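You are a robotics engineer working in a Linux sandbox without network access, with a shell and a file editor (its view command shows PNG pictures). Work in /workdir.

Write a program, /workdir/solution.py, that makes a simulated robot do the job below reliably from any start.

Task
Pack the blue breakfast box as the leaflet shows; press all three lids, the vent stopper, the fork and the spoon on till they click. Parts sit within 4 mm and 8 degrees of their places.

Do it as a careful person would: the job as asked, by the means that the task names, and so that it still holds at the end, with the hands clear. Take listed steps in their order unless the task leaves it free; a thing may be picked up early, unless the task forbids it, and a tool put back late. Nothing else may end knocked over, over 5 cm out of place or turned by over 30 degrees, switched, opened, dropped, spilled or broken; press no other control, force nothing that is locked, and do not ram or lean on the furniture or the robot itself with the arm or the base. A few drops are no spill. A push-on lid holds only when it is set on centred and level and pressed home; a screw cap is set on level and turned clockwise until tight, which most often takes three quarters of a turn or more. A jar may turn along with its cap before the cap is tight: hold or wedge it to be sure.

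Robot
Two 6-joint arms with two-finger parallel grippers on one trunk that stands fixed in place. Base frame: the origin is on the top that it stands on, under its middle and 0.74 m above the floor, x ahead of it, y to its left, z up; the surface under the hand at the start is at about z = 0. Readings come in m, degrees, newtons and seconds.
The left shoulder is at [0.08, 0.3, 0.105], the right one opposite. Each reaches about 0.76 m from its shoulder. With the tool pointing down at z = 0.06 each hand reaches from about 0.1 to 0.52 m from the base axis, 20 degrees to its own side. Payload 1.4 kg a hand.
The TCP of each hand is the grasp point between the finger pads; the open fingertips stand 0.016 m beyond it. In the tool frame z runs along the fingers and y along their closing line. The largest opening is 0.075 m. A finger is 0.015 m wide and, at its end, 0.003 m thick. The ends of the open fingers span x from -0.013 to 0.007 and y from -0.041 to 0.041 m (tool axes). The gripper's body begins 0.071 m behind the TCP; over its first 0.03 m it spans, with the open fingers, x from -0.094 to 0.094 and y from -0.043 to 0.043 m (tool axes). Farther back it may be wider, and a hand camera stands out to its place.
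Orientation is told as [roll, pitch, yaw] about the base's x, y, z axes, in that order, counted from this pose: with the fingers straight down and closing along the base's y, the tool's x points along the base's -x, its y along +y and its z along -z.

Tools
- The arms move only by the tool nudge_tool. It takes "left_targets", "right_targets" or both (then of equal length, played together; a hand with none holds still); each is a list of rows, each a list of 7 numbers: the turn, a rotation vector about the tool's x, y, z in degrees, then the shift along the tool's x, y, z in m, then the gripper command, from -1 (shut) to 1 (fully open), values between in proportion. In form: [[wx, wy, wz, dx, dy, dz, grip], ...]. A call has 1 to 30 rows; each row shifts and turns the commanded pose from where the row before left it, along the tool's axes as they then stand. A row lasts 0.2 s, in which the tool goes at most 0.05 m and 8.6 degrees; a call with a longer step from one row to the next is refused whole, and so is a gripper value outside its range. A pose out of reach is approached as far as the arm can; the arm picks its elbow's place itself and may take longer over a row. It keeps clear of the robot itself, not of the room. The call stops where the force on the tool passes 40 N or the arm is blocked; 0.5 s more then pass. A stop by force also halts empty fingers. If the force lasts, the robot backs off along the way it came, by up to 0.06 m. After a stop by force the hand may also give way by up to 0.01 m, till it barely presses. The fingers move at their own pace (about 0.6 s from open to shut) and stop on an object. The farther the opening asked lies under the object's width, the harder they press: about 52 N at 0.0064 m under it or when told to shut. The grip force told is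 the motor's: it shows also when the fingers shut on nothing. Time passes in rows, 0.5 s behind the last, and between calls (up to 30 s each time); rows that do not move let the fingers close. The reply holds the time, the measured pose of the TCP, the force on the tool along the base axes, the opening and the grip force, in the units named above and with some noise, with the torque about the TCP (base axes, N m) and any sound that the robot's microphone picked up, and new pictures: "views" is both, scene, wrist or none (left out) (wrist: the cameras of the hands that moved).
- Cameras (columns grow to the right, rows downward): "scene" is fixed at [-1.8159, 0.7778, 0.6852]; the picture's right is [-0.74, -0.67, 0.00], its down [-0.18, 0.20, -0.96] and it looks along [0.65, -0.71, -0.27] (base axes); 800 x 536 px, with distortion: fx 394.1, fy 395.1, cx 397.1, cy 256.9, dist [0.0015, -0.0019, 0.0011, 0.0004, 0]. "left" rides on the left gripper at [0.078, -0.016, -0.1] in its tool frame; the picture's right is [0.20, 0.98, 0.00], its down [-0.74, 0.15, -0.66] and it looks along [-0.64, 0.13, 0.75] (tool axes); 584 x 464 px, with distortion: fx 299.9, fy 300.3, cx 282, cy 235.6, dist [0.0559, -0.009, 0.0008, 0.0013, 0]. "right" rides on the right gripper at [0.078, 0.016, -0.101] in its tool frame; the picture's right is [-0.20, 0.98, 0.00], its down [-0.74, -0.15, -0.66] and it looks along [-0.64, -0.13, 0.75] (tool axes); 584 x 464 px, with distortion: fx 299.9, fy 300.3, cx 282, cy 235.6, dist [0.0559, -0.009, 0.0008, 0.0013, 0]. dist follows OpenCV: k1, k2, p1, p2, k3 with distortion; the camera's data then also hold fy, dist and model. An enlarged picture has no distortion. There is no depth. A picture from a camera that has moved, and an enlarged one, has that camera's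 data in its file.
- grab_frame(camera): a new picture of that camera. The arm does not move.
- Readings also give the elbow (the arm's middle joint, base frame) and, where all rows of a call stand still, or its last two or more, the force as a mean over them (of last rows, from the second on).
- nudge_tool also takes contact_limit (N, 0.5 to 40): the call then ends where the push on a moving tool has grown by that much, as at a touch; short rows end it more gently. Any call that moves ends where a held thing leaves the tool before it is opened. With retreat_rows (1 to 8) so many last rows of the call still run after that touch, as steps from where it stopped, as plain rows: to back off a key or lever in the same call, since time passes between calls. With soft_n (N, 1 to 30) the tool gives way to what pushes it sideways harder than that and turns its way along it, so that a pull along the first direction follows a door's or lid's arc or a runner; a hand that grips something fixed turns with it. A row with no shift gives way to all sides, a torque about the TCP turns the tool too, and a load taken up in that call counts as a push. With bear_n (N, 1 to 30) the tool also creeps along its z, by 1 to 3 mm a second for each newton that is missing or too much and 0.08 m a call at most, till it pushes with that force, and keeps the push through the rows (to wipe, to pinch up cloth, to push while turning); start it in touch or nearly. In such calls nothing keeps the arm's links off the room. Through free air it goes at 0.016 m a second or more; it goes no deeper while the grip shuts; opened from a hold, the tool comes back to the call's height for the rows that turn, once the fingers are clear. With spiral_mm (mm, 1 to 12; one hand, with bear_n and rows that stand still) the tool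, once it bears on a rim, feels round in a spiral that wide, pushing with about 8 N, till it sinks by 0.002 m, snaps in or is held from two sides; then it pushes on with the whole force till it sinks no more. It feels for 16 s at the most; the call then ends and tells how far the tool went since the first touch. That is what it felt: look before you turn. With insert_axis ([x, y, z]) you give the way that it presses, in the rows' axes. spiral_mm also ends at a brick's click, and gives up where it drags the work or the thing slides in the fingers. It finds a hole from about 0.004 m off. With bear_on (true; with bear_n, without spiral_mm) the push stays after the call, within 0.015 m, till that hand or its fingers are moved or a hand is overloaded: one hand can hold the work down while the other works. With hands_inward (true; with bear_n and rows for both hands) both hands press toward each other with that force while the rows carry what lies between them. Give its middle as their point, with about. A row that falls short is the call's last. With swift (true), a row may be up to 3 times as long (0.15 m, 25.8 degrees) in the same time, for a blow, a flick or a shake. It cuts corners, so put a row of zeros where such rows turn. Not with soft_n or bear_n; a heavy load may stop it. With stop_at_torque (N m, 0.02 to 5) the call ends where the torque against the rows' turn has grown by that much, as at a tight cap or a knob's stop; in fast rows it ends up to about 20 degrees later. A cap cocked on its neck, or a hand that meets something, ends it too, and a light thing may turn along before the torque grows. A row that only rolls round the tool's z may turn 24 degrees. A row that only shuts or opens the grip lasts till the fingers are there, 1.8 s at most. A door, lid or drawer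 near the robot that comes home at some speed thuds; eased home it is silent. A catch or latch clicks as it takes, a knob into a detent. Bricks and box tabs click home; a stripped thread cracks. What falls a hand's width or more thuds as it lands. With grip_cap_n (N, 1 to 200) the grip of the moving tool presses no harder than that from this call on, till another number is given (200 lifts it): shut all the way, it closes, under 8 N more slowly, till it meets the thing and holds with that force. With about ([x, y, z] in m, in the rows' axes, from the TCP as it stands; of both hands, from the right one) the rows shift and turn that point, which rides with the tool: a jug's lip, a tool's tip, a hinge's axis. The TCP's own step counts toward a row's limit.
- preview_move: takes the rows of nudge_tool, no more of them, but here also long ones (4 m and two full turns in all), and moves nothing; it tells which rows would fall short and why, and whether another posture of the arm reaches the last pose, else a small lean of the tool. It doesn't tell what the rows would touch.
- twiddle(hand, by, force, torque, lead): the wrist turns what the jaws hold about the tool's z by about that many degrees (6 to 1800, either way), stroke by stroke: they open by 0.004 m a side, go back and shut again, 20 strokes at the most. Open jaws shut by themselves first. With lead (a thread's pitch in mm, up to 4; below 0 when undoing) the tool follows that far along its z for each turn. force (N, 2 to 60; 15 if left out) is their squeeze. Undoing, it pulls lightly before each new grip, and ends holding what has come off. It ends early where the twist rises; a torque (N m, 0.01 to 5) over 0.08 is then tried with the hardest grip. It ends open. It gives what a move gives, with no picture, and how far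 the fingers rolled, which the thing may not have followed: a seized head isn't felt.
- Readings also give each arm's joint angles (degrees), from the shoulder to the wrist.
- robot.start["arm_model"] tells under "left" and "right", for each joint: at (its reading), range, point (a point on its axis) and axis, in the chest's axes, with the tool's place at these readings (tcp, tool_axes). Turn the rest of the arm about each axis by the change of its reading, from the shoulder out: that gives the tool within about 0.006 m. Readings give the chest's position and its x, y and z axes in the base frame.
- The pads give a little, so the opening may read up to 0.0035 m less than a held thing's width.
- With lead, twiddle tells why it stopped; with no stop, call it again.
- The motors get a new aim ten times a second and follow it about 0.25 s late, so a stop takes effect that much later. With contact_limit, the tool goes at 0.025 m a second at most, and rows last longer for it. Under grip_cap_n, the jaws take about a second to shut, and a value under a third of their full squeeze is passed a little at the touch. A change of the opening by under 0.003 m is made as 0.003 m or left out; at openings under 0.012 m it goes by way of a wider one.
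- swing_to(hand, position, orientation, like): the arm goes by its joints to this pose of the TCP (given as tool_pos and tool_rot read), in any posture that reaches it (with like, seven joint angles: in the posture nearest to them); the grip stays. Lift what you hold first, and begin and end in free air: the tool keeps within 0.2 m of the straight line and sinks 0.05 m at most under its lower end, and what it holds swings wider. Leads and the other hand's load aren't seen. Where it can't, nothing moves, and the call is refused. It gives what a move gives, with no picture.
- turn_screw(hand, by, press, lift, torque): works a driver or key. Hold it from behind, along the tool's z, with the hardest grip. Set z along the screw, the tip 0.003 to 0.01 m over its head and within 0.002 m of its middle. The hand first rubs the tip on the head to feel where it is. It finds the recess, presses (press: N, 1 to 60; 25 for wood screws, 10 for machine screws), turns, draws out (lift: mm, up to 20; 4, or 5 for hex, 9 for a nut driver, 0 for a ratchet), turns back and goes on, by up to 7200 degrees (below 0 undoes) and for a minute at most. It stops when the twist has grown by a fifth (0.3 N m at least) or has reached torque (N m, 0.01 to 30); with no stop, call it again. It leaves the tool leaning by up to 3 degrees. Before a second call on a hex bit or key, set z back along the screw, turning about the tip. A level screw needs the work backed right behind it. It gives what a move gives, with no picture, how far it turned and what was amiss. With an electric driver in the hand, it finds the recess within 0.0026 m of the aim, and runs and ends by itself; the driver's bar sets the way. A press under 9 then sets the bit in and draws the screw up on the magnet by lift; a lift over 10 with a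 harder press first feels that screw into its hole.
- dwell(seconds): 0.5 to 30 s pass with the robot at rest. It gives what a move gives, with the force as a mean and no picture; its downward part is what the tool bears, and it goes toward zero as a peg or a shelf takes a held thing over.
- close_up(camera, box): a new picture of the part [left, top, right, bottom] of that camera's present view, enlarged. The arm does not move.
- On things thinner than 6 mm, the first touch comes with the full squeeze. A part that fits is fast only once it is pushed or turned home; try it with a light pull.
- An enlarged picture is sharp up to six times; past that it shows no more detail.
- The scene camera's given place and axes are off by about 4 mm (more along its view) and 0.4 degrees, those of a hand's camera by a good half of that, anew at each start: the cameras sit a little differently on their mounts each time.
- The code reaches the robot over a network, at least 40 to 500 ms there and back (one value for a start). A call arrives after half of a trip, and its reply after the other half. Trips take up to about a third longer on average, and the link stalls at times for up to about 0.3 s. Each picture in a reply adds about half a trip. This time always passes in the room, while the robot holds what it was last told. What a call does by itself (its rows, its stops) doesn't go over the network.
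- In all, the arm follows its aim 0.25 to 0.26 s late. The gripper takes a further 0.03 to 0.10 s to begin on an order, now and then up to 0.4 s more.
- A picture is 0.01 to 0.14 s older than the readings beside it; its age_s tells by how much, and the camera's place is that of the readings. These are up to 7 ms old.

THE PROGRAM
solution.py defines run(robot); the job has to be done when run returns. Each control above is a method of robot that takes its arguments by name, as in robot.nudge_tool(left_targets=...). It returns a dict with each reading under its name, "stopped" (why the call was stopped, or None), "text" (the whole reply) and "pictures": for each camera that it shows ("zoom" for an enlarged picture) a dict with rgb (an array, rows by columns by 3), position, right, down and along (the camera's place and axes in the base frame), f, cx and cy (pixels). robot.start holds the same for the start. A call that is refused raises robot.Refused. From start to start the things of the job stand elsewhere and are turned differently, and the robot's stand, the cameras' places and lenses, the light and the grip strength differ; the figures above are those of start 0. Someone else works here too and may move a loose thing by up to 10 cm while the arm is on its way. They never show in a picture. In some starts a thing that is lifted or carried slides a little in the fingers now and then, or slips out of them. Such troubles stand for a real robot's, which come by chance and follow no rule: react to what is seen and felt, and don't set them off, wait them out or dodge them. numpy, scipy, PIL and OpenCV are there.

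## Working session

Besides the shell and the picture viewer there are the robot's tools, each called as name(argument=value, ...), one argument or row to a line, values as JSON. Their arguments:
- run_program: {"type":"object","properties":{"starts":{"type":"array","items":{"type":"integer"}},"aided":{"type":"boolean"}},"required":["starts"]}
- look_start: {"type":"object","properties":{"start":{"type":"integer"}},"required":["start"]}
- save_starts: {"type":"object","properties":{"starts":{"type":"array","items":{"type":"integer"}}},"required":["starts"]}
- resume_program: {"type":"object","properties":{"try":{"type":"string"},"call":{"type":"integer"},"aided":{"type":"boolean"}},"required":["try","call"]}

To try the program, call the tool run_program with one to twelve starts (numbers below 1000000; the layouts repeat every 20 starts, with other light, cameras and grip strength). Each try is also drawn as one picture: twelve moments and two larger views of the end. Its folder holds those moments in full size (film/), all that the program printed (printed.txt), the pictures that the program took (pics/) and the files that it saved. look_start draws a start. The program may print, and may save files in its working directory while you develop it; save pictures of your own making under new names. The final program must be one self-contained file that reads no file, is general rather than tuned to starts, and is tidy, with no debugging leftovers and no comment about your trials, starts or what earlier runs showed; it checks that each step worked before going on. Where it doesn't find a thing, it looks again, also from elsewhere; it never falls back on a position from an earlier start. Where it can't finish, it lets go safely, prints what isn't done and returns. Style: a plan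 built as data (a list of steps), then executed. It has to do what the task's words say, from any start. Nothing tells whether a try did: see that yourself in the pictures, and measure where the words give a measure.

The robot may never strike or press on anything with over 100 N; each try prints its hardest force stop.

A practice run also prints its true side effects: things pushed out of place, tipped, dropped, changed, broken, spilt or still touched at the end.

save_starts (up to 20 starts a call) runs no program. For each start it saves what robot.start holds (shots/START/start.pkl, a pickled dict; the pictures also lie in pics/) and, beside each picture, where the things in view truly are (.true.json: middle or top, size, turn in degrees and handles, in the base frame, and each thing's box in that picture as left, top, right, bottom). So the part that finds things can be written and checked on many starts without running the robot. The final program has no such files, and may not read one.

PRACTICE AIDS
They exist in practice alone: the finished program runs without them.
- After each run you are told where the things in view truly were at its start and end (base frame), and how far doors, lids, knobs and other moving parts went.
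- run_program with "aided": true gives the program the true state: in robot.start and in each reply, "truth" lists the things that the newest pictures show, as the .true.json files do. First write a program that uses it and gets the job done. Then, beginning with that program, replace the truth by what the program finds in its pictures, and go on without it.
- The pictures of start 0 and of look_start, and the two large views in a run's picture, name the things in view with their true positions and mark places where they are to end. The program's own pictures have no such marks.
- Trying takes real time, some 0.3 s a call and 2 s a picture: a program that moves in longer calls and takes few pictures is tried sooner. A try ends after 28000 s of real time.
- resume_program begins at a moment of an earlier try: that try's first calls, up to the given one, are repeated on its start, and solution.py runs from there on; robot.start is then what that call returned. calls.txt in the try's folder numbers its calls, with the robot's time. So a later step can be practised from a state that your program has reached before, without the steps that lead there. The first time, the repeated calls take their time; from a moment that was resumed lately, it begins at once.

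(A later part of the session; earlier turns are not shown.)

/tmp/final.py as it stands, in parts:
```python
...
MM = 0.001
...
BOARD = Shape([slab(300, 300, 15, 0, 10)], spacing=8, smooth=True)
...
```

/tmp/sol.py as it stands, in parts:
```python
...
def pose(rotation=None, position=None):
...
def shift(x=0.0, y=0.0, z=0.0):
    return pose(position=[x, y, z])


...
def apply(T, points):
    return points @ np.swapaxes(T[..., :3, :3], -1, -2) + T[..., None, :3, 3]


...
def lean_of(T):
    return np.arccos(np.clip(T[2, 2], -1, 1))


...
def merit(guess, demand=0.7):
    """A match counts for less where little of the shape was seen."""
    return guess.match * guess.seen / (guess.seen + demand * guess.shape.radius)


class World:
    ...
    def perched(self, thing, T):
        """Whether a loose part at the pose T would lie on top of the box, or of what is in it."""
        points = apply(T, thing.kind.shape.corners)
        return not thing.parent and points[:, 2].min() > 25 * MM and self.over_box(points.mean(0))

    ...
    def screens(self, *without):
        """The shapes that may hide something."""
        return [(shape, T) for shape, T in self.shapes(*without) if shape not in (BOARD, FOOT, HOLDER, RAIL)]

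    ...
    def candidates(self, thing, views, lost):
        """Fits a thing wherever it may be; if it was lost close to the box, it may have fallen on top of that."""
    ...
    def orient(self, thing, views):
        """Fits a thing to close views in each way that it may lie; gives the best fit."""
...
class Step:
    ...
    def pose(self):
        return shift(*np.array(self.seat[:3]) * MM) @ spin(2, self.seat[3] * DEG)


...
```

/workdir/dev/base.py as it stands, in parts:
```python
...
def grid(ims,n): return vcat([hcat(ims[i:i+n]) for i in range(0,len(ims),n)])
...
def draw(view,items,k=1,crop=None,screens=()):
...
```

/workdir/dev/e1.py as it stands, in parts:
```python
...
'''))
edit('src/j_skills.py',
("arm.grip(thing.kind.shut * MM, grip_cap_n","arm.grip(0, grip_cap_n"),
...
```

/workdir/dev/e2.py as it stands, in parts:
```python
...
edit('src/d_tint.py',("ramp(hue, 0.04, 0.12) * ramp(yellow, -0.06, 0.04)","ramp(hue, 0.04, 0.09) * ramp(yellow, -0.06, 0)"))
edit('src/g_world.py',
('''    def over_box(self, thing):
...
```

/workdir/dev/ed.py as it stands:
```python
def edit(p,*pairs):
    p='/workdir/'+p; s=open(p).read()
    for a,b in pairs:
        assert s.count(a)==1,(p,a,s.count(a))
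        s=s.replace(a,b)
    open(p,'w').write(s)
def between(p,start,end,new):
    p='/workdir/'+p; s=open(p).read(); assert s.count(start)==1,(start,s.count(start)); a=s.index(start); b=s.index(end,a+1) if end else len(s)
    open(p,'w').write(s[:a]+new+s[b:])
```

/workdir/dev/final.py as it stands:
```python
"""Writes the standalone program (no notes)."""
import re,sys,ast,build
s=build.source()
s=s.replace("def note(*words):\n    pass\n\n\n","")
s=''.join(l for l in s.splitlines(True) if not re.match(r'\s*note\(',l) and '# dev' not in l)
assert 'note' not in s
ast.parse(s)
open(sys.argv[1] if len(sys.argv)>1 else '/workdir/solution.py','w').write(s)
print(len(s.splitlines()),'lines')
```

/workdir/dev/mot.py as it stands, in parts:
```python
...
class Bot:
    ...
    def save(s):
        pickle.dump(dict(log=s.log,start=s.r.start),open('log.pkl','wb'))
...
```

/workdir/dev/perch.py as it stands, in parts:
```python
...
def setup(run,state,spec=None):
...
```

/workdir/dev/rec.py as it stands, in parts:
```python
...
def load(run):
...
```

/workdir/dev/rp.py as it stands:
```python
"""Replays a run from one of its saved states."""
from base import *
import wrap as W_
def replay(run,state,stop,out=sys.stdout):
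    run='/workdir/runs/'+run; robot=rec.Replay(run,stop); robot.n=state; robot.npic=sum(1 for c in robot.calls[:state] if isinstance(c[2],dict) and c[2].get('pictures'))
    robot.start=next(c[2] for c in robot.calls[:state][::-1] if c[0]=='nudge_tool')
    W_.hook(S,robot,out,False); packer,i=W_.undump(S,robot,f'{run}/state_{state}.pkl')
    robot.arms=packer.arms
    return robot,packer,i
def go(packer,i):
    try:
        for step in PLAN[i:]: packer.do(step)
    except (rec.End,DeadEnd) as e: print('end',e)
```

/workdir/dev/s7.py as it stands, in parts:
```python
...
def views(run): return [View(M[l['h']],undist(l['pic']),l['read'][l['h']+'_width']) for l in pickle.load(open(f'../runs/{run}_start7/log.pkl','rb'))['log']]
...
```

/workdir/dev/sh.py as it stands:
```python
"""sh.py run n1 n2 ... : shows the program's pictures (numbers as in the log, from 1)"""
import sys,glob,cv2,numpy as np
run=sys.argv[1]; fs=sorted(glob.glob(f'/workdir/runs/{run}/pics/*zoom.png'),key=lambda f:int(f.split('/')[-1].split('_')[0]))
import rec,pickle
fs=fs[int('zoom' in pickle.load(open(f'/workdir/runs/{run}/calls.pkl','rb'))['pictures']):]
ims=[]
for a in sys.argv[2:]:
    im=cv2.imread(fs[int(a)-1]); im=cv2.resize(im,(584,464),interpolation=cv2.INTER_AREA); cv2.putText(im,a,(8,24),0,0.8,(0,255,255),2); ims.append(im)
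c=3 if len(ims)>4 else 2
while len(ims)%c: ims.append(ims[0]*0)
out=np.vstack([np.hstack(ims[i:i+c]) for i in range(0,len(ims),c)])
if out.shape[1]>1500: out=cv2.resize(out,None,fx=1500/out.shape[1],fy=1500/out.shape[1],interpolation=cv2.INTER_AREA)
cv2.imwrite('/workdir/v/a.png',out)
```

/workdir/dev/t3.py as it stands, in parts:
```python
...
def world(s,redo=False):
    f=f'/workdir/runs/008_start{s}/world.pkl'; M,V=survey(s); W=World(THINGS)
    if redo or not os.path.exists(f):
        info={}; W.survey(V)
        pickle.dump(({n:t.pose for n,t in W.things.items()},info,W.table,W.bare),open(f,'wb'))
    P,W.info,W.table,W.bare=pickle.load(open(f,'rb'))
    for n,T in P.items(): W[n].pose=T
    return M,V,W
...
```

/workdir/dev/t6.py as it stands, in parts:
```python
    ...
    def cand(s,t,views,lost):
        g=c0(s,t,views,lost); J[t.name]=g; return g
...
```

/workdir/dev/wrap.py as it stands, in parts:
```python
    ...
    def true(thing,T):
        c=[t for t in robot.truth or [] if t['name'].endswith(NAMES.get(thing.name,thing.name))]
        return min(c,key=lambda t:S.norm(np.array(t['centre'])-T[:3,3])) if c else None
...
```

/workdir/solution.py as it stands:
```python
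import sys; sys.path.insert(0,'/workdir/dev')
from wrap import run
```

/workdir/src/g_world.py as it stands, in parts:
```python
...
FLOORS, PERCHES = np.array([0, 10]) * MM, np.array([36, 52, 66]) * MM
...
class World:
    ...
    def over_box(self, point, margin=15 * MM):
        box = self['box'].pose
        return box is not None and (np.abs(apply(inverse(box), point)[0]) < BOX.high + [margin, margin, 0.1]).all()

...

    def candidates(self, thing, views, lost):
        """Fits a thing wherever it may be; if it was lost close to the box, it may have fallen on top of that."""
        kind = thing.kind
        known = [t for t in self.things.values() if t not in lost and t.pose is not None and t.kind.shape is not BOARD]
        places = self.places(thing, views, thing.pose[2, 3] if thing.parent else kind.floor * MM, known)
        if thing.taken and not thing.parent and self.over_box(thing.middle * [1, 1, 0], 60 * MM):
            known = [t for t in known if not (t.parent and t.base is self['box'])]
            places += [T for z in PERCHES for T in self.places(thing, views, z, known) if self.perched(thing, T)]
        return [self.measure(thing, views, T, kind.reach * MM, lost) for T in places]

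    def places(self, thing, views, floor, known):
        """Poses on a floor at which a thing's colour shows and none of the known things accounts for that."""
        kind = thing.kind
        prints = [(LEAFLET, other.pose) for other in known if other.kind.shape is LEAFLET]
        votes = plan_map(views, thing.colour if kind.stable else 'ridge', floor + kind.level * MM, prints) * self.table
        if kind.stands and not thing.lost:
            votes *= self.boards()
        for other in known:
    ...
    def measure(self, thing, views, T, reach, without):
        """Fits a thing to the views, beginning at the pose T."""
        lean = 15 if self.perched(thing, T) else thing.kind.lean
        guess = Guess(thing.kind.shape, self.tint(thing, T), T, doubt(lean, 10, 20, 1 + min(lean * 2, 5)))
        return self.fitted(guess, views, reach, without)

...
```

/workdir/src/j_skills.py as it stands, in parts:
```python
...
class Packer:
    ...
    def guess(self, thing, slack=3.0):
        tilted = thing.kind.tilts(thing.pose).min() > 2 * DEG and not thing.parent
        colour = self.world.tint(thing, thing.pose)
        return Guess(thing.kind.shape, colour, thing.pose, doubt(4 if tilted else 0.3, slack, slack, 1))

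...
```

```bash
cd /workdir; for r in 153_start507 154_start516 155_start511; do echo "== $r"; ./lg $r 0 9999 130 | grep -v '^ *\.' | grep -v 'allows\|watcher\| at \|held\|press \|onto' | head -60; done
```

```text
== 153_start507
['151_start507', '167', '2', 'red_pot_lid:-12,5,40', 'green_pot_lid:10,-10,40']
#0/0 STEP red pot lid
#4/0 carry red pot lid ('left', 4.1, '', 0, 0)
#13/1 sight red pot lid [0 -0.1 -0.1 2.4 -1.2 0.7] m0.86 s249
#15/2 sight red pot lid [0 -0.1 -0.1 -1 -0.4 0] m0.85 s235
#17/2 down 0.0431 [0.1 0.2 0.2 -0.1 -0.3 0] [0 0 0]
#36/2 setback DROPPED on purpose
#36/2 find red pot lid
#41/4 search red pot lid [278.3 -17.9 49.2] 21.4 m0.89 s363
#41/4 found [278.3 -17.9 49.2] 21.4
#47/7 orient red pot lid 22.7 m0.94 s609 62.1 m0.34 s556 157 m0.32 s916
#47/7 carry red pot lid ('right', 4.1, '', 12, 20)
#49/8 sight box [-0.1 0 0.1 -0.8 0.9 -0.9] m1.00 s379
#49/8 sight red pot lid [0.8 1.9 0 -0.1 -0.5 0.1] m0.89 s211
#51/9 sight box [0 0 0.1 0.8 0.2 -0.3] m0.92 s380
#51/9 sight red pot lid [-0.3 0.2 -0.1 0.7 0.1 -0.4] m0.94 s205
#53/9 down 0.0855 [-0.3 0 0.3 -0.3 0.2 0] [0 0 0]
#60/10 sight box [0 -0.3 -0.1 0.8 0 0.7] m0.90 s504
#61/11 sight box [0 -0.1 0 -0.4 0 0.2] m0.86 s941
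#61/11 sight red pot [0 0 0 0.6 -0.3 0.8] m0.90 s101
#64/12 sight box [0 -0.1 0.1 -0.4 0.4 -0.4] m0.94 s479
#65/13 sight box [0.1 -0.1 0.1 0.3 -0.1 -0.2] m0.90 s995
#65/13 sight red pot [0 0 0 0 0.1 -0.1] m0.69 s19
#69/14 sight box [-0.3 -0.2 -0.1 0.3 0.7 0.9] m0.96 s431
#70/15 sight box [0 -0.1 0 0.3 -0.1 -0.1] m0.94 s925
#70/15 down 0.817 0.52 0.509
#76/15 pressed True [-0.5 -0.1 0.3 2.1 0.5 2.5]
#81/16 sight box [0.3 0.2 0.1 -0.1 -2.1 -1.1] m1.00 s386
#81/16 sight red pot lid [0 0 0 0.4 0.3 1] m0.97 s301
#81/16 seated [0 0 0 -0.8 0.4 1] est(57.6 -31.3 38.1 0) true(57.6 -32 37 0 t0)
#81/16 STEP green pot lid
#81/16 carry green pot lid ('left', 1.9, '', 10, 10)
#84/17 sight green pot lid [0 0 -0.1 0.1 -1.5 0.5] m0.95 s235
#86/18 sight green pot lid [0 0 0 0.3 -0.1 -0.2] m0.96 s220
#88/18 down 0.206 [0 -0.1 0.3 -1 -0.3 0] [0 0 0]
#96/18 setback DROPPED on purpose
#96/18 find green pot lid
#101/20 search green pot lid [360.2 -37.2 49.8] 21.4 m0.86 s489
#101/20 found [360.2 -37.2 49.8] 21.4
#107/23 orient green pot lid 20.6 m0.91 s609 44 m0.35 s525 158 m0.30 s900
#107/23 carry green pot lid ('right', 3.4, '', 15, 10)
#109/24 sight box [-0.1 0 0.2 -2 2.3 0.3] m0.98 s340
#109/24 sight green pot lid [-0.2 -0.5 -0.2 -0.4 0.9 0.5] m0.96 s209
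#111/25 sight box [-0.1 0 -0.1 -0.1 0 0.1] m1.00 s313
#111/25 sight green pot lid [0.4 0.6 -0.3 -0.2 0.1 -0.4] m0.88 s194
#113/25 down 0.778 [0 0 0 0.1 -0.5 -0.7] [0 0 0]
#121/26 sight box [0.1 0 -0.2 1.2 -1.8 0.2] m1.00 s220
#122/27 sight box [0 0.1 0.1 0.2 0 0] m0.94 s610
#122/27 sight green pot [0 0 0 0.2 0 0.3] m0.75 s102
#125/28 sight box [0 0 0 -1.2 0.9 -0.2] m1.00 s228
#126/29 sight box [0 0.1 0 0.6 -0.2 -0.3] m0.91 s721
#126/29 sight green pot [0 0 0 -0.2 0.1 -0.1] m0.51 s44
#131/30 sight box [0 0 0 0 -0.1 0] m1.00 s258
#132/31 sight box [0 0.1 0 0.5 -0.2 -0.3] m0.93 s750
#132/31 down 2.34 8.13 8.13
#141/31 pressed True [-0.1 1.2 0.1 1.6 2 -1.2]
#146/32 sight box [0 0 -0.1 -0.5 -1.6 0.3] m1.00 s229
#146/32 sight green pot lid [0 0 0.1 -0.9 0.6 1.2] m1.00 s301
#146/32 seated [0 0 0.1 -2.3 -0.1 1.2] est(58.1 28.2 38.3 0) true(58.5 28 37 0 t0)
== 154_start516
['151_start516', '664', '3', 'stopper:-20,10,40', 'fork:0,22,35', 'spoon:15,-15,35']
#0/0 STEP stopper
#12/3 orient stopper 0.00139 m0.94 s278 90 m0.48 s329 180 m0.70 s381 0.00188 m0.93 s278
#14/3 carry stopper ('right', 2.9, '', 10, 10)
#17/4 sight stopper [0 0 0 -0.4 -0.1 -0.2] m0.99 s115
#19/5 sight stopper [0 0 0 0 0.7 -0.1] m0.99 s105
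#21/5 down -0.662 [-0.2 0.2 0.1 -0.8 0.1 0.5] [0 0 0]
#32/5 setback DROPPED on purpose
#32/5 find stopper
#36/7 search stopper [317.9 -132.3 59.1] 0.00103 m0.96 s208
#36/7 found [317.9 -132.3 59.1] 0.00103
#42/10 orient stopper 0.000992 m0.94 s277 90 m0.51 s263 176 m0.70 s368 0.00101 m0.94 s276
#42/10 carry stopper ('right', 3.1, '', 0, 0)
#44/11 sight stopper [-2 -2.3 -0.1 -2.1 1.8 -0.9] m0.99 s101
#46/12 sight stopper [-0.1 0.8 -0.1 0.2 0.3 -1.3] m0.90 s83
#48/12 down 1.83 [-0.3 0.2 -0.2 0.5 1.1 -1.8] [0 0 0]
#57/13 sight box lid [0 -0.1 -0.4 1.6 0.2 0.2] m0.91 s900
#58/14 slid? [0 0 0 2 0 -1.5] m0.84 s69
#58/14 sight box lid [0 0 0 0 0 -0.2] m0.91 s1380
#61/15 sight box lid [0 0.1 0.3 -1 1.5 -0.3] m0.95 s818
#62/16 sight box lid [0 0 0 0 0 0] m0.95 s1272
#66/17 sight box lid [0 0 0 0.5 -0.4 0] m0.96 s749
#67/18 sight box lid [0 0 0 0 0 0] m0.96 s1166
#67/18 down 0.481 0.755 0.756
#73/18 pressed True [0.3 -0.1 -0.3 0.4 0.8 1]
#79/19 sight box lid [0 -0.1 -0.3 0.8 -2 0] m0.99 s400
#79/19 sight stopper [0 0 0 0.4 -0.1 0] m0.97 s92
#79/19 seated [0 0 0 -0.1 0.4 0] est(73.3 -0.7 63.2 0) true(74.2 0 63 0 t0)
#79/19 STEP fork
#80/19 carry fork ('right', 1, '', 0, 0)
#83/20 sight fork [0 0 0.1 -0.4 0.9 0.2] m1.00 s245
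#85/21 sight fork [0 0 -0.1 0.3 -0.7 -0.1] m0.99 s239
#87/21 down -0.47 [0 0.1 0.1 0.3 -0.2 0.5] [0 0 0]
#94/21 setback DROPPED on purpose
#94/21 find fork
#98/23 search fork [295.7 -66 59.5] 44.4 m0.61 s417
#98/23 found [295.7 -66 59.5] 44.4
#104/26 orient fork 0.00998 m0.44 s503
#104/26 search fork [283.6 -108.1 61.3] 27.5 m0.50 s457
#104/26 found [283.6 -108.1 61.3] 27.5
#110/29 orient fork 20.1 m0.31 s757
#110/29 search fork [310.6 -20.1 59.1] 29.6 m0.49 s451
#110/29 found [310.6 -20.1 59.1] 29.6
#116/32 orient fork 20.8 m0.40 s762
== 155_start511
['151_start511', '486', '1', 'box_lid:60,-30,30,10']
#0/0 STEP box lid
#0/0 carry box lid ('right', 1.3, '', 10, 10)
#2/1 sight box lid [0.3 0.1 -0.1 0.3 1.1 0.2] m0.96 s612
#4/2 sight box lid [0 0.1 0.1 -0.1 0.1 -0.8] m0.95 s549
#6/2 down -0.231 [-0.1 -0.2 0.1 -0.2 0.1 0.3] [0 0 0]
#13/2 setback DROPPED on purpose
#13/2 find box lid
#17/4 search box lid [320.9 -117.4 53.4] 5.87 m0.97 s1619
#17/4 found [320.9 -117.4 53.4] 5.87
#23/7 orient box lid 5.68 m0.90 s2279
#23/7 carry box lid ('right', 3, '', 14, 10)
#25/8 sight box lid [-0.1 -0.1 0 -0.9 1.1 -0.7] m0.98 s569
#27/9 sight box lid [0.1 -0.1 0 0 0.3 0] m0.95 s552
#29/9 down 0.496 [0.1 0 -0.1 0.2 0.3 -0.6] [0 0 0]
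#49/16 down 0.985 2.37 2.37
#57/16 pressed True [-0.1 0 0.4 -0.5 0.4 -0.7]
#62/17 sight box lid [-0.2 0 0 0.1 -0.5 0.5] m0.97 s731
```

```bash
cd /workdir && ./py sh.py 154_start516 22 23 24 25 26 27 && ./py - <<'EOF'
import rec
st,C=rec.load('/workdir/runs/154_start516')
for n,k,r in C[94:110]:
    if n=='close_up':
        print([ (t['name'],t['centre'],t['yaw'],t['tilt']) for t in r.get('truth') or [] if 'fork' in t['name'] or 'box lid' in t['name']])
EOF
./lg 154_start516 116 9999 130 | grep -v '^ *\.' | grep -v 'allows\|watcher\| at \|held\|press \|onto' | head -30
```

```text
[('box lid', [0.317, -0.079, 0.064], -104.0, 0), ('orange fork', [0.293, -0.071, 0.069], -107.0, 90)]
[('box lid', [0.317, -0.079, 0.064], -104.0, 0), ('orange fork', [0.293, -0.071, 0.069], -107.0, 90)]
[('box lid', [0.317, -0.079, 0.064], -104.0, 0), ('orange fork', [0.293, -0.071, 0.069], -107.0, 90)]
[('box lid', [0.317, -0.079, 0.064], -104.0, 0), ('orange fork', [0.293, -0.071, 0.069], -107.0, 90)]
[('box lid', [0.317, -0.079, 0.064], -104.0, 0), ('orange fork', [0.293, -0.071, 0.069], -107.0, 90)]
[('box lid', [0.317, -0.079, 0.064], -104.0, 0), ('orange fork', [0.293, -0.071, 0.069], -107.0, 90)]
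[('box lid', [0.317, -0.079, 0.064], -104.0, 0), ('orange fork', [0.293, -0.071, 0.069], -107.0, 90)]
[('box lid', [0.317, -0.079, 0.064], -104.0, 0), ('orange fork', [0.293, -0.071, 0.069], -107.0, 90)]
['151_start516', '664', '3', 'stopper:-20,10,40', 'fork:0,22,35', 'spoon:15,-15,35']
#116/32 orient fork 20.8 m0.40 s762
```

View /workdir/v/a.png

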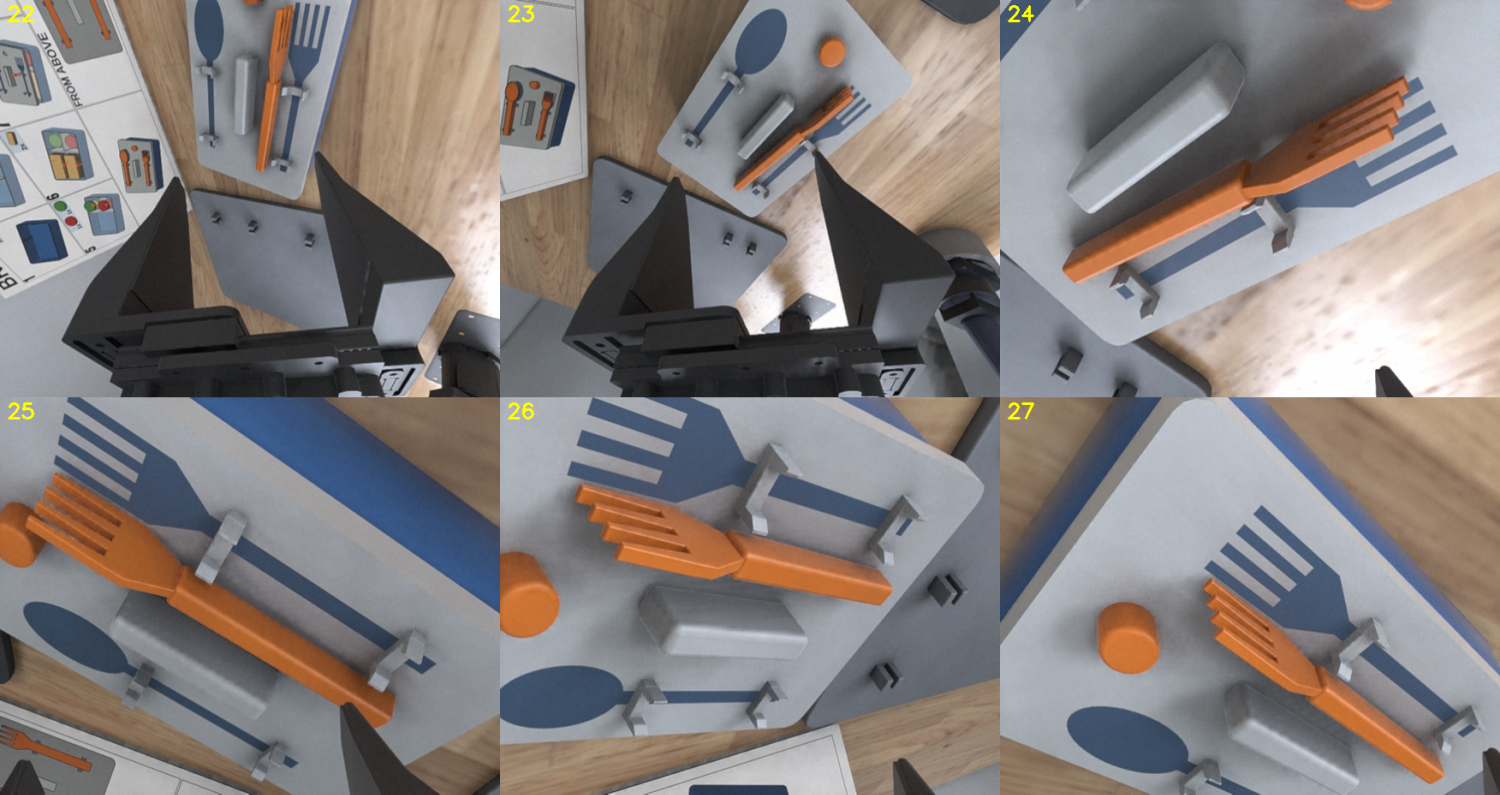

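```bash
cd /workdir && : > dev/resume.txt; cat dev/same.py; grep -l "setback" runs/150_*/log.txt; ./py final.py /workdir/dev/cand.py; awk 'length>120{print FNR": "length}' dev/cand.py; time (ls -d runs/150_* | xargs -n1 basename | head -12 | xargs -P2 -I{} sh -c './py same.py {} /workdir/dev/cand.py 2>&1 | tail -2 | sed "s/^/{} /"')
```

```text
"""same.py RUN [file]: runs the program (or a standalone file) against a recording and reports the first call that differs."""
from base import *
run='/workdir/runs/'+sys.argv[1]
class R(rec.Replay):
    def __getattr__(s,name):
        def call(**k):
            if s.n>=len(s.calls): raise rec.End('past the end')
            nm,kk,r=s.calls[s.n]; s.n+=1
            if nm!=name or set(k)!=set(kk) or any(not (k[x]==kk[x] if isinstance(k[x],str) else np.shape(k[x])==np.shape(kk[x]) and np.allclose(k[x],kk[x],atol=2e-3)) for x in k): raise rec.End(f'call {s.n} differs: {name} {nm}')
            if isinstance(r,str): raise s.Refused(r)
            return rec.withrgb(r)
        return call
robot=R(run)
robot.start=dict(robot.start); robot.start['pictures']={c:dict(p,rgb=np.zeros((464,584,3),np.uint8)) for c,p in robot.start['pictures'].items()}
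if len(sys.argv)>2:
    import importlib.util as U; spec=U.spec_from_file_location('final_sol',sys.argv[2]); S=U.module_from_spec(spec); sys.modules['final_sol']=S; spec.loader.exec_module(S)
t=time.time()
try: S.run(robot); print(sys.argv[1],'same for all',robot.n,'of',len(robot.calls),'calls, %.0fs'%(time.time()-t))
except rec.End as e: print(sys.argv[1],e,'of',len(robot.calls))
runs/150_start512/log.txt
runs/150_start513/log.txt
runs/150_start517/log.txt
runs/150_start518/log.txt
2160 lines
150_start511 150_start511 same for all 495 of 495 calls, 109s
150_start510 150_start510 same for all 515 of 515 calls, 115s
150_start513 150_start513 same for all 487 of 487 calls, 116s
150_start512 150_start512 same for all 522 of 522 calls, 146s
150_start514 150_start514 same for all 579 of 579 calls, 135s
150_start515 150_start515 same for all 550 of 550 calls, 187s
150_start516 150_start516 same for all 511 of 511 calls, 110s
Still running in the background as job /tmp/bash_jobs.1000/a32608ba9417 (pid 9228).
```

```bash
cd /workdir && ./py - <<'EOF'
import ast,collections
src=open('/workdir/dev/cand.py').read(); t=ast.parse(src)
loads=collections.Counter(); 
for n in ast.walk(t):
    if isinstance(n,ast.Name) and isinstance(n.ctx,ast.Load): loads[n.id]+=1
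    if isinstance(n,ast.Attribute) and isinstance(n.ctx,ast.Load): loads[n.attr]+=1
for n in ast.walk(t):
    if isinstance(n,(ast.FunctionDef,ast.ClassDef)) and not loads[n.name] and not n.name.startswith('__'): print('unused def',n.name)
    if isinstance(n,ast.Attribute) and isinstance(n.ctx,ast.Store) and not loads[n.attr]: print('unused attr',n.attr)
    if isinstance(n,ast.FunctionDef):
        L={m.id for m in ast.walk(n) if isinstance(m,ast.Name) and isinstance(m.ctx,ast.Load)}
        S={m.id for m in ast.walk(n) if isinstance(m,ast.Name) and isinstance(m.ctx,ast.Store)}|{a.arg for a in n.args.args}
        if S-L-{'_','self'}: print(n.name,S-L-{'_','self'})
for n in t.body:
    if isinstance(n,ast.Assign):
        for m in ast.walk(n.targets[0]):
            if isinstance(m,ast.Name) and not loads[m.id]: print('unused const',m.id)
    if isinstance(n,(ast.Import,ast.ImportFrom)):
        for a in n.names:
            if not loads[a.asname or a.name]: print('unused import',a.name)
EOF
diff dev/standalone_150.py dev/cand.py
```

```text
unused def run
827c827
< FLOORS = np.array([0, 10]) * MM
---
> FLOORS, PERCHES = np.array([0, 10]) * MM, np.array([36, 52, 66]) * MM
925c925
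<     return found
---
>     return np.reshape(found, (-1, 4, 4))
986a987,991
>     def perched(self, thing, T):
>         """Whether a loose part at the pose T would lie on top of the box, or of what is in it."""
>         points = apply(T, thing.kind.shape.corners)
>         return not thing.parent and points[:, 2].min() > 25 * MM and self.over_box(points.mean(0))
> 
1043c1048,1058
<         """Fits a thing at each place where its colour shows and no other thing accounts for that."""
---
>         """Fits a thing wherever it may be; if it was lost close to the box, it may have fallen on top of that."""
>         kind = thing.kind
>         known = [t for t in self.things.values() if t not in lost and t.pose is not None and t.kind.shape is not BOARD]
>         places = self.places(thing, views, thing.pose[2, 3] if thing.parent else kind.floor * MM, known)
>         if thing.taken and not thing.parent and self.over_box(thing.middle * [1, 1, 0], 60 * MM):
>             known = [t for t in known if not (t.parent and t.base is self['box'])]
>             places += [T for z in PERCHES for T in self.places(thing, views, z, known) if self.perched(thing, T)]
>         return [self.measure(thing, views, T, kind.reach * MM, lost) for T in places]
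> 
>     def places(self, thing, views, floor, known):
>         """Poses on a floor at which a thing's colour shows and none of the known things accounts for that."""
1045,1048c1060,1061
<         floor = thing.pose[2, 3] if thing.parent else kind.floor * MM
<         prints = [(shape, T) for shape, T in self.shapes(*lost) if shape is LEAFLET]
<         colour = thing.colour if kind.stable else 'ridge'
<         votes = plan_map(views, colour, floor + kind.level * MM, prints) * self.table
---
>         prints = [(LEAFLET, other.pose) for other in known if other.kind.shape is LEAFLET]
>         votes = plan_map(views, thing.colour if kind.stable else 'ridge', floor + kind.level * MM, prints) * self.table
1051,1058c1064,1068
<         for other in self.things.values():
<             if other not in lost and other.pose is not None and other.kind.shape is not BOARD:
<                 if other.colour == thing.colour or other.kind.shape is LEAFLET:
<                     votes *= 1 - cv2.dilate(footprint(other.kind.shape, other.pose), np.ones((5, 5)))
<         places = seeds(votes, kind.shape, min(kind.period, HALF), 6 if kind.stable else 10)
<         if kind.period == WHOLE and not kind.marks:
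<             places += [T @ spin(2, HALF) for T in places]
<         return [self.measure(thing, views, shift(z=floor) @ T, kind.reach * MM, lost) for T in places]
---
>         for other in known:
>             if other.colour == thing.colour or other.kind.shape is LEAFLET:
>                 votes *= 1 - cv2.dilate(footprint(other.kind.shape, other.pose), np.ones((5, 5)))
>         places = shift(z=floor) @ seeds(votes, kind.shape, min(kind.period, HALF), 6 if kind.stable else 10)
>         return [*places, *(T @ spin(2, HALF) for T in places if kind.period == WHOLE and not kind.marks)]
1062,1063c1072,1073
<         kind = thing.kind
<         guess = Guess(kind.shape, self.tint(thing, T), T, doubt(kind.lean, 10, 20, 1 + min(kind.lean * 2, 5)))
---
>         lean = 15 if self.perched(thing, T) else thing.kind.lean
>         guess = Guess(thing.kind.shape, self.tint(thing, T), T, doubt(lean, 10, 20, 1 + min(lean * 2, 5)))
1091c1101,1103
<         kind, shape = thing.kind, thing.kind.shape
---
>         kind, shape, perched = thing.kind, thing.kind.shape, self.perched(thing, guess.pose)
>         if perched and not self['box lid'].parent:
>             return guess
1096,1097c1108,1110
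<         boxed = shape.radius < 0.1 and self.over_box(guess.middle, 0)
<         floors = self['box'].pose[2:3, 3] + 4 * MM if boxed else np.r_[FLOORS, [kind.floor * MM] * bool(kind.stands)]
---
>         floors = np.r_[FLOORS, [kind.floor * MM] * bool(kind.stands)]
>         if shape.radius < 0.1 and self.over_box(guess.middle, 0):
>             floors = self['box lid'].pose[2:3, 3] + 11 * MM if perched else self['box'].pose[2:3, 3] + 4 * MM
1733a1747,1748
>                 if self.world.perched(thing, thing.pose):
>                     guesses[-1].doubt = doubt(4, slack, slack, 5)
1751c1766
<         if merit(guess) > 0.35:
---
>         if merit(guess) > (0.5 if self.world.perched(thing, guess.pose) else 0.35):
1794c1809
<         arm, box = carry.arm, self.world['box']
---
>         arm, box, lid = carry.arm, self.world['box'], self.world['box lid']
1796c1811
<         if not thing.parent and self.world.over_box(thing.middle) and not self.world['box lid'].parent:
---
>         if not (thing.parent or lid.parent or thing is lid) and self.world.over_box(thing.middle):
```

```bash
cd /workdir && cat /tmp/bash_jobs.1000/a32608ba9417/stdout | tail -6; ./py - <<'EOF'
from perch import *
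packer,thing,V=setup('151_start513',134); W=packer.world; views=[v for v,_ in V]
W['green pot'].pose=None
lid=W['red pot lid']; true=lid.pose; lid.taken=True; lid.lost=True; lid.pose=W['red pot'].pose@shift(z=0.06)
for n in (2,5,10):
    G=sorted(W.candidates(lid,views[:n],[lid]),key=lambda g:-merit(g,4)); print('views',n,'true lid at',true[:3,3]*1000)
    for g in G[:4]: print('   ',g.middle*1000,W.perched(lid,g.pose),'lean %.0f m%.2f s%.0f merit %.2f'%(lean_of(g.pose)/DEG,g.match,g.seen*1000,merit(g,4)))
g=next(g for g in G if W.perched(lid,g.pose)); lid.pose=g.pose
for vs in (views[2:5],views[7:10],[views[0],views[3],views[4]]):
    o=W.orient(lid,vs); print('orient',o.middle*1000,W.perched(lid,o.pose),'lean %.0f m%.2f s%.0f merit %.2f'%(lean_of(o.pose)/DEG,o.match,o.seen*1000,merit(o)))
save(grid([draw(v,[(lid.kind.shape,o.pose)],300,apply(o.pose,lid.kind.shape.corners*1.6),W.screens(lid)) for v in views[:5]],5))
EOF
```

```text
150_start516 150_start516 same for all 511 of 511 calls, 110s
150_start517 150_start517 same for all 612 of 612 calls, 156s
150_start518 150_start518 same for all 586 of 586 calls, 187s
150_start519 150_start519 same for all 556 of 556 calls, 151s
150_start520 150_start520 same for all 515 of 515 calls, 121s
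150_start521 150_start521 same for all 617 of 617 calls, 181s
views 2 true lid at [479.4 405.7   9.9]
    [312.   84.5  33.4] False lean 17 m0.59 s343 merit 0.42
    [483.5 410.    9.9] False lean 1 m0.94 s91 merit 0.37
    [315.9  99.7  65.1] True lean 16 m0.30 s475 merit 0.23
    [316.  101.3  71.9] True lean 16 m0.30 s473 merit 0.23
views 5 true lid at [479.4 405.7   9.9]
    [312.4  85.2  34.1] False lean 16 m0.60 s400 merit 0.45
    [483.5 410.    9.9] False lean 1 m0.94 s91 merit 0.37
    [311.  103.1  68.7] True lean 15 m0.30 s569 merit 0.24
    [312.2 101.5  60.8] True lean 11 m0.29 s576 merit 0.24
views 10 true lid at [479.4 405.7   9.9]
    [309.7  86.9  46.5] True lean 18 m0.51 s741 merit 0.43
    [308.9  83.4  34.4] True lean 7 m0.56 s387 merit 0.41
    [483.5 410.    9.9] False lean 1 m0.94 s91 merit 0.37
    [308.2  98.2  67.2] True lean 18 m0.29 s826 merit 0.24
orient [324.9 101.4  46.2] False lean 74 m0.33 s175 merit 0.29
orient [309.2  86.   38.8] True lean 6 m0.58 s115 merit 0.48
orient [309.   83.5  35.1] True lean 175 m0.74 s207 merit 0.66
```

```bash
cd /workdir && ./py - <<'EOF'
from ed import *
between('src/g_world.py','    def candidates(self','    def places(self','''    def candidates(self, thing, views, lost):
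        """Fits a thing wherever it may be.

        If it was lost close to the box, it may lie on top of that, among things much like it; there it must match well.
        """
        def fits(places):
            return [self.measure(thing, views, T, thing.kind.reach * MM, lost) for T in places]

        known = [t for t in self.things.values() if t not in lost and t.pose is not None and t.kind.shape is not BOARD]
        guesses = fits(self.places(thing, views, thing.pose[2, 3] if thing.parent else thing.kind.floor * MM, known))
        if thing.taken and not thing.parent and self.over_box(thing.middle * [1, 1, 0], 60 * MM):
            known = [t for t in known if not (t.parent and t.base is self['box'])]
            high = fits(T for z in PERCHES for T in self.places(thing, views, z, known) if self.perched(thing, T))
            guesses += [guess for guess in high if guess.match > 0.7]
        return guesses

''')
edit('src/j_skills.py',("if merit(guess) > (0.5 if self.world.perched(thing, guess.pose) else 0.35):","if merit(guess) > 0.35:"))
EOF
./py perch.py 151_start507:167 151_start508:225 151_start516:664 151_start511:486 | grep -A1 "true\|views 2" | grep -v "^--"; ./py final.py /workdir/dev/cand.py; awk 'length>120{print FNR": "length}' dev/cand.py
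```

```text
151_start507 red pot lid true [263. -23.  54.] 23
 views 2 8 cands 1s
    [278.8 -23.4  62.6] lean 22 m0.88 s400 merit 0.66
151_start508 green pot lid true [ 317. -136.   51.] 13
 views 2 5 cands 0s
    [ 311.5 -131.7   54.5] lean 12 m0.85 s482 merit 0.66
151_start516 stopper true [341. -74.  68.] 92
 views 2 4 cands 0s
    [345.5 -72.5  73.5] lean 13 m0.88 s115 merit 0.57
151_start511 box lid true [ 306. -117.   68.] 6
 views 2 9 cands 3s
    [ 319.8 -118.5   68.2] lean 6 m0.98 s1617 merit 0.75
2166 lines
```

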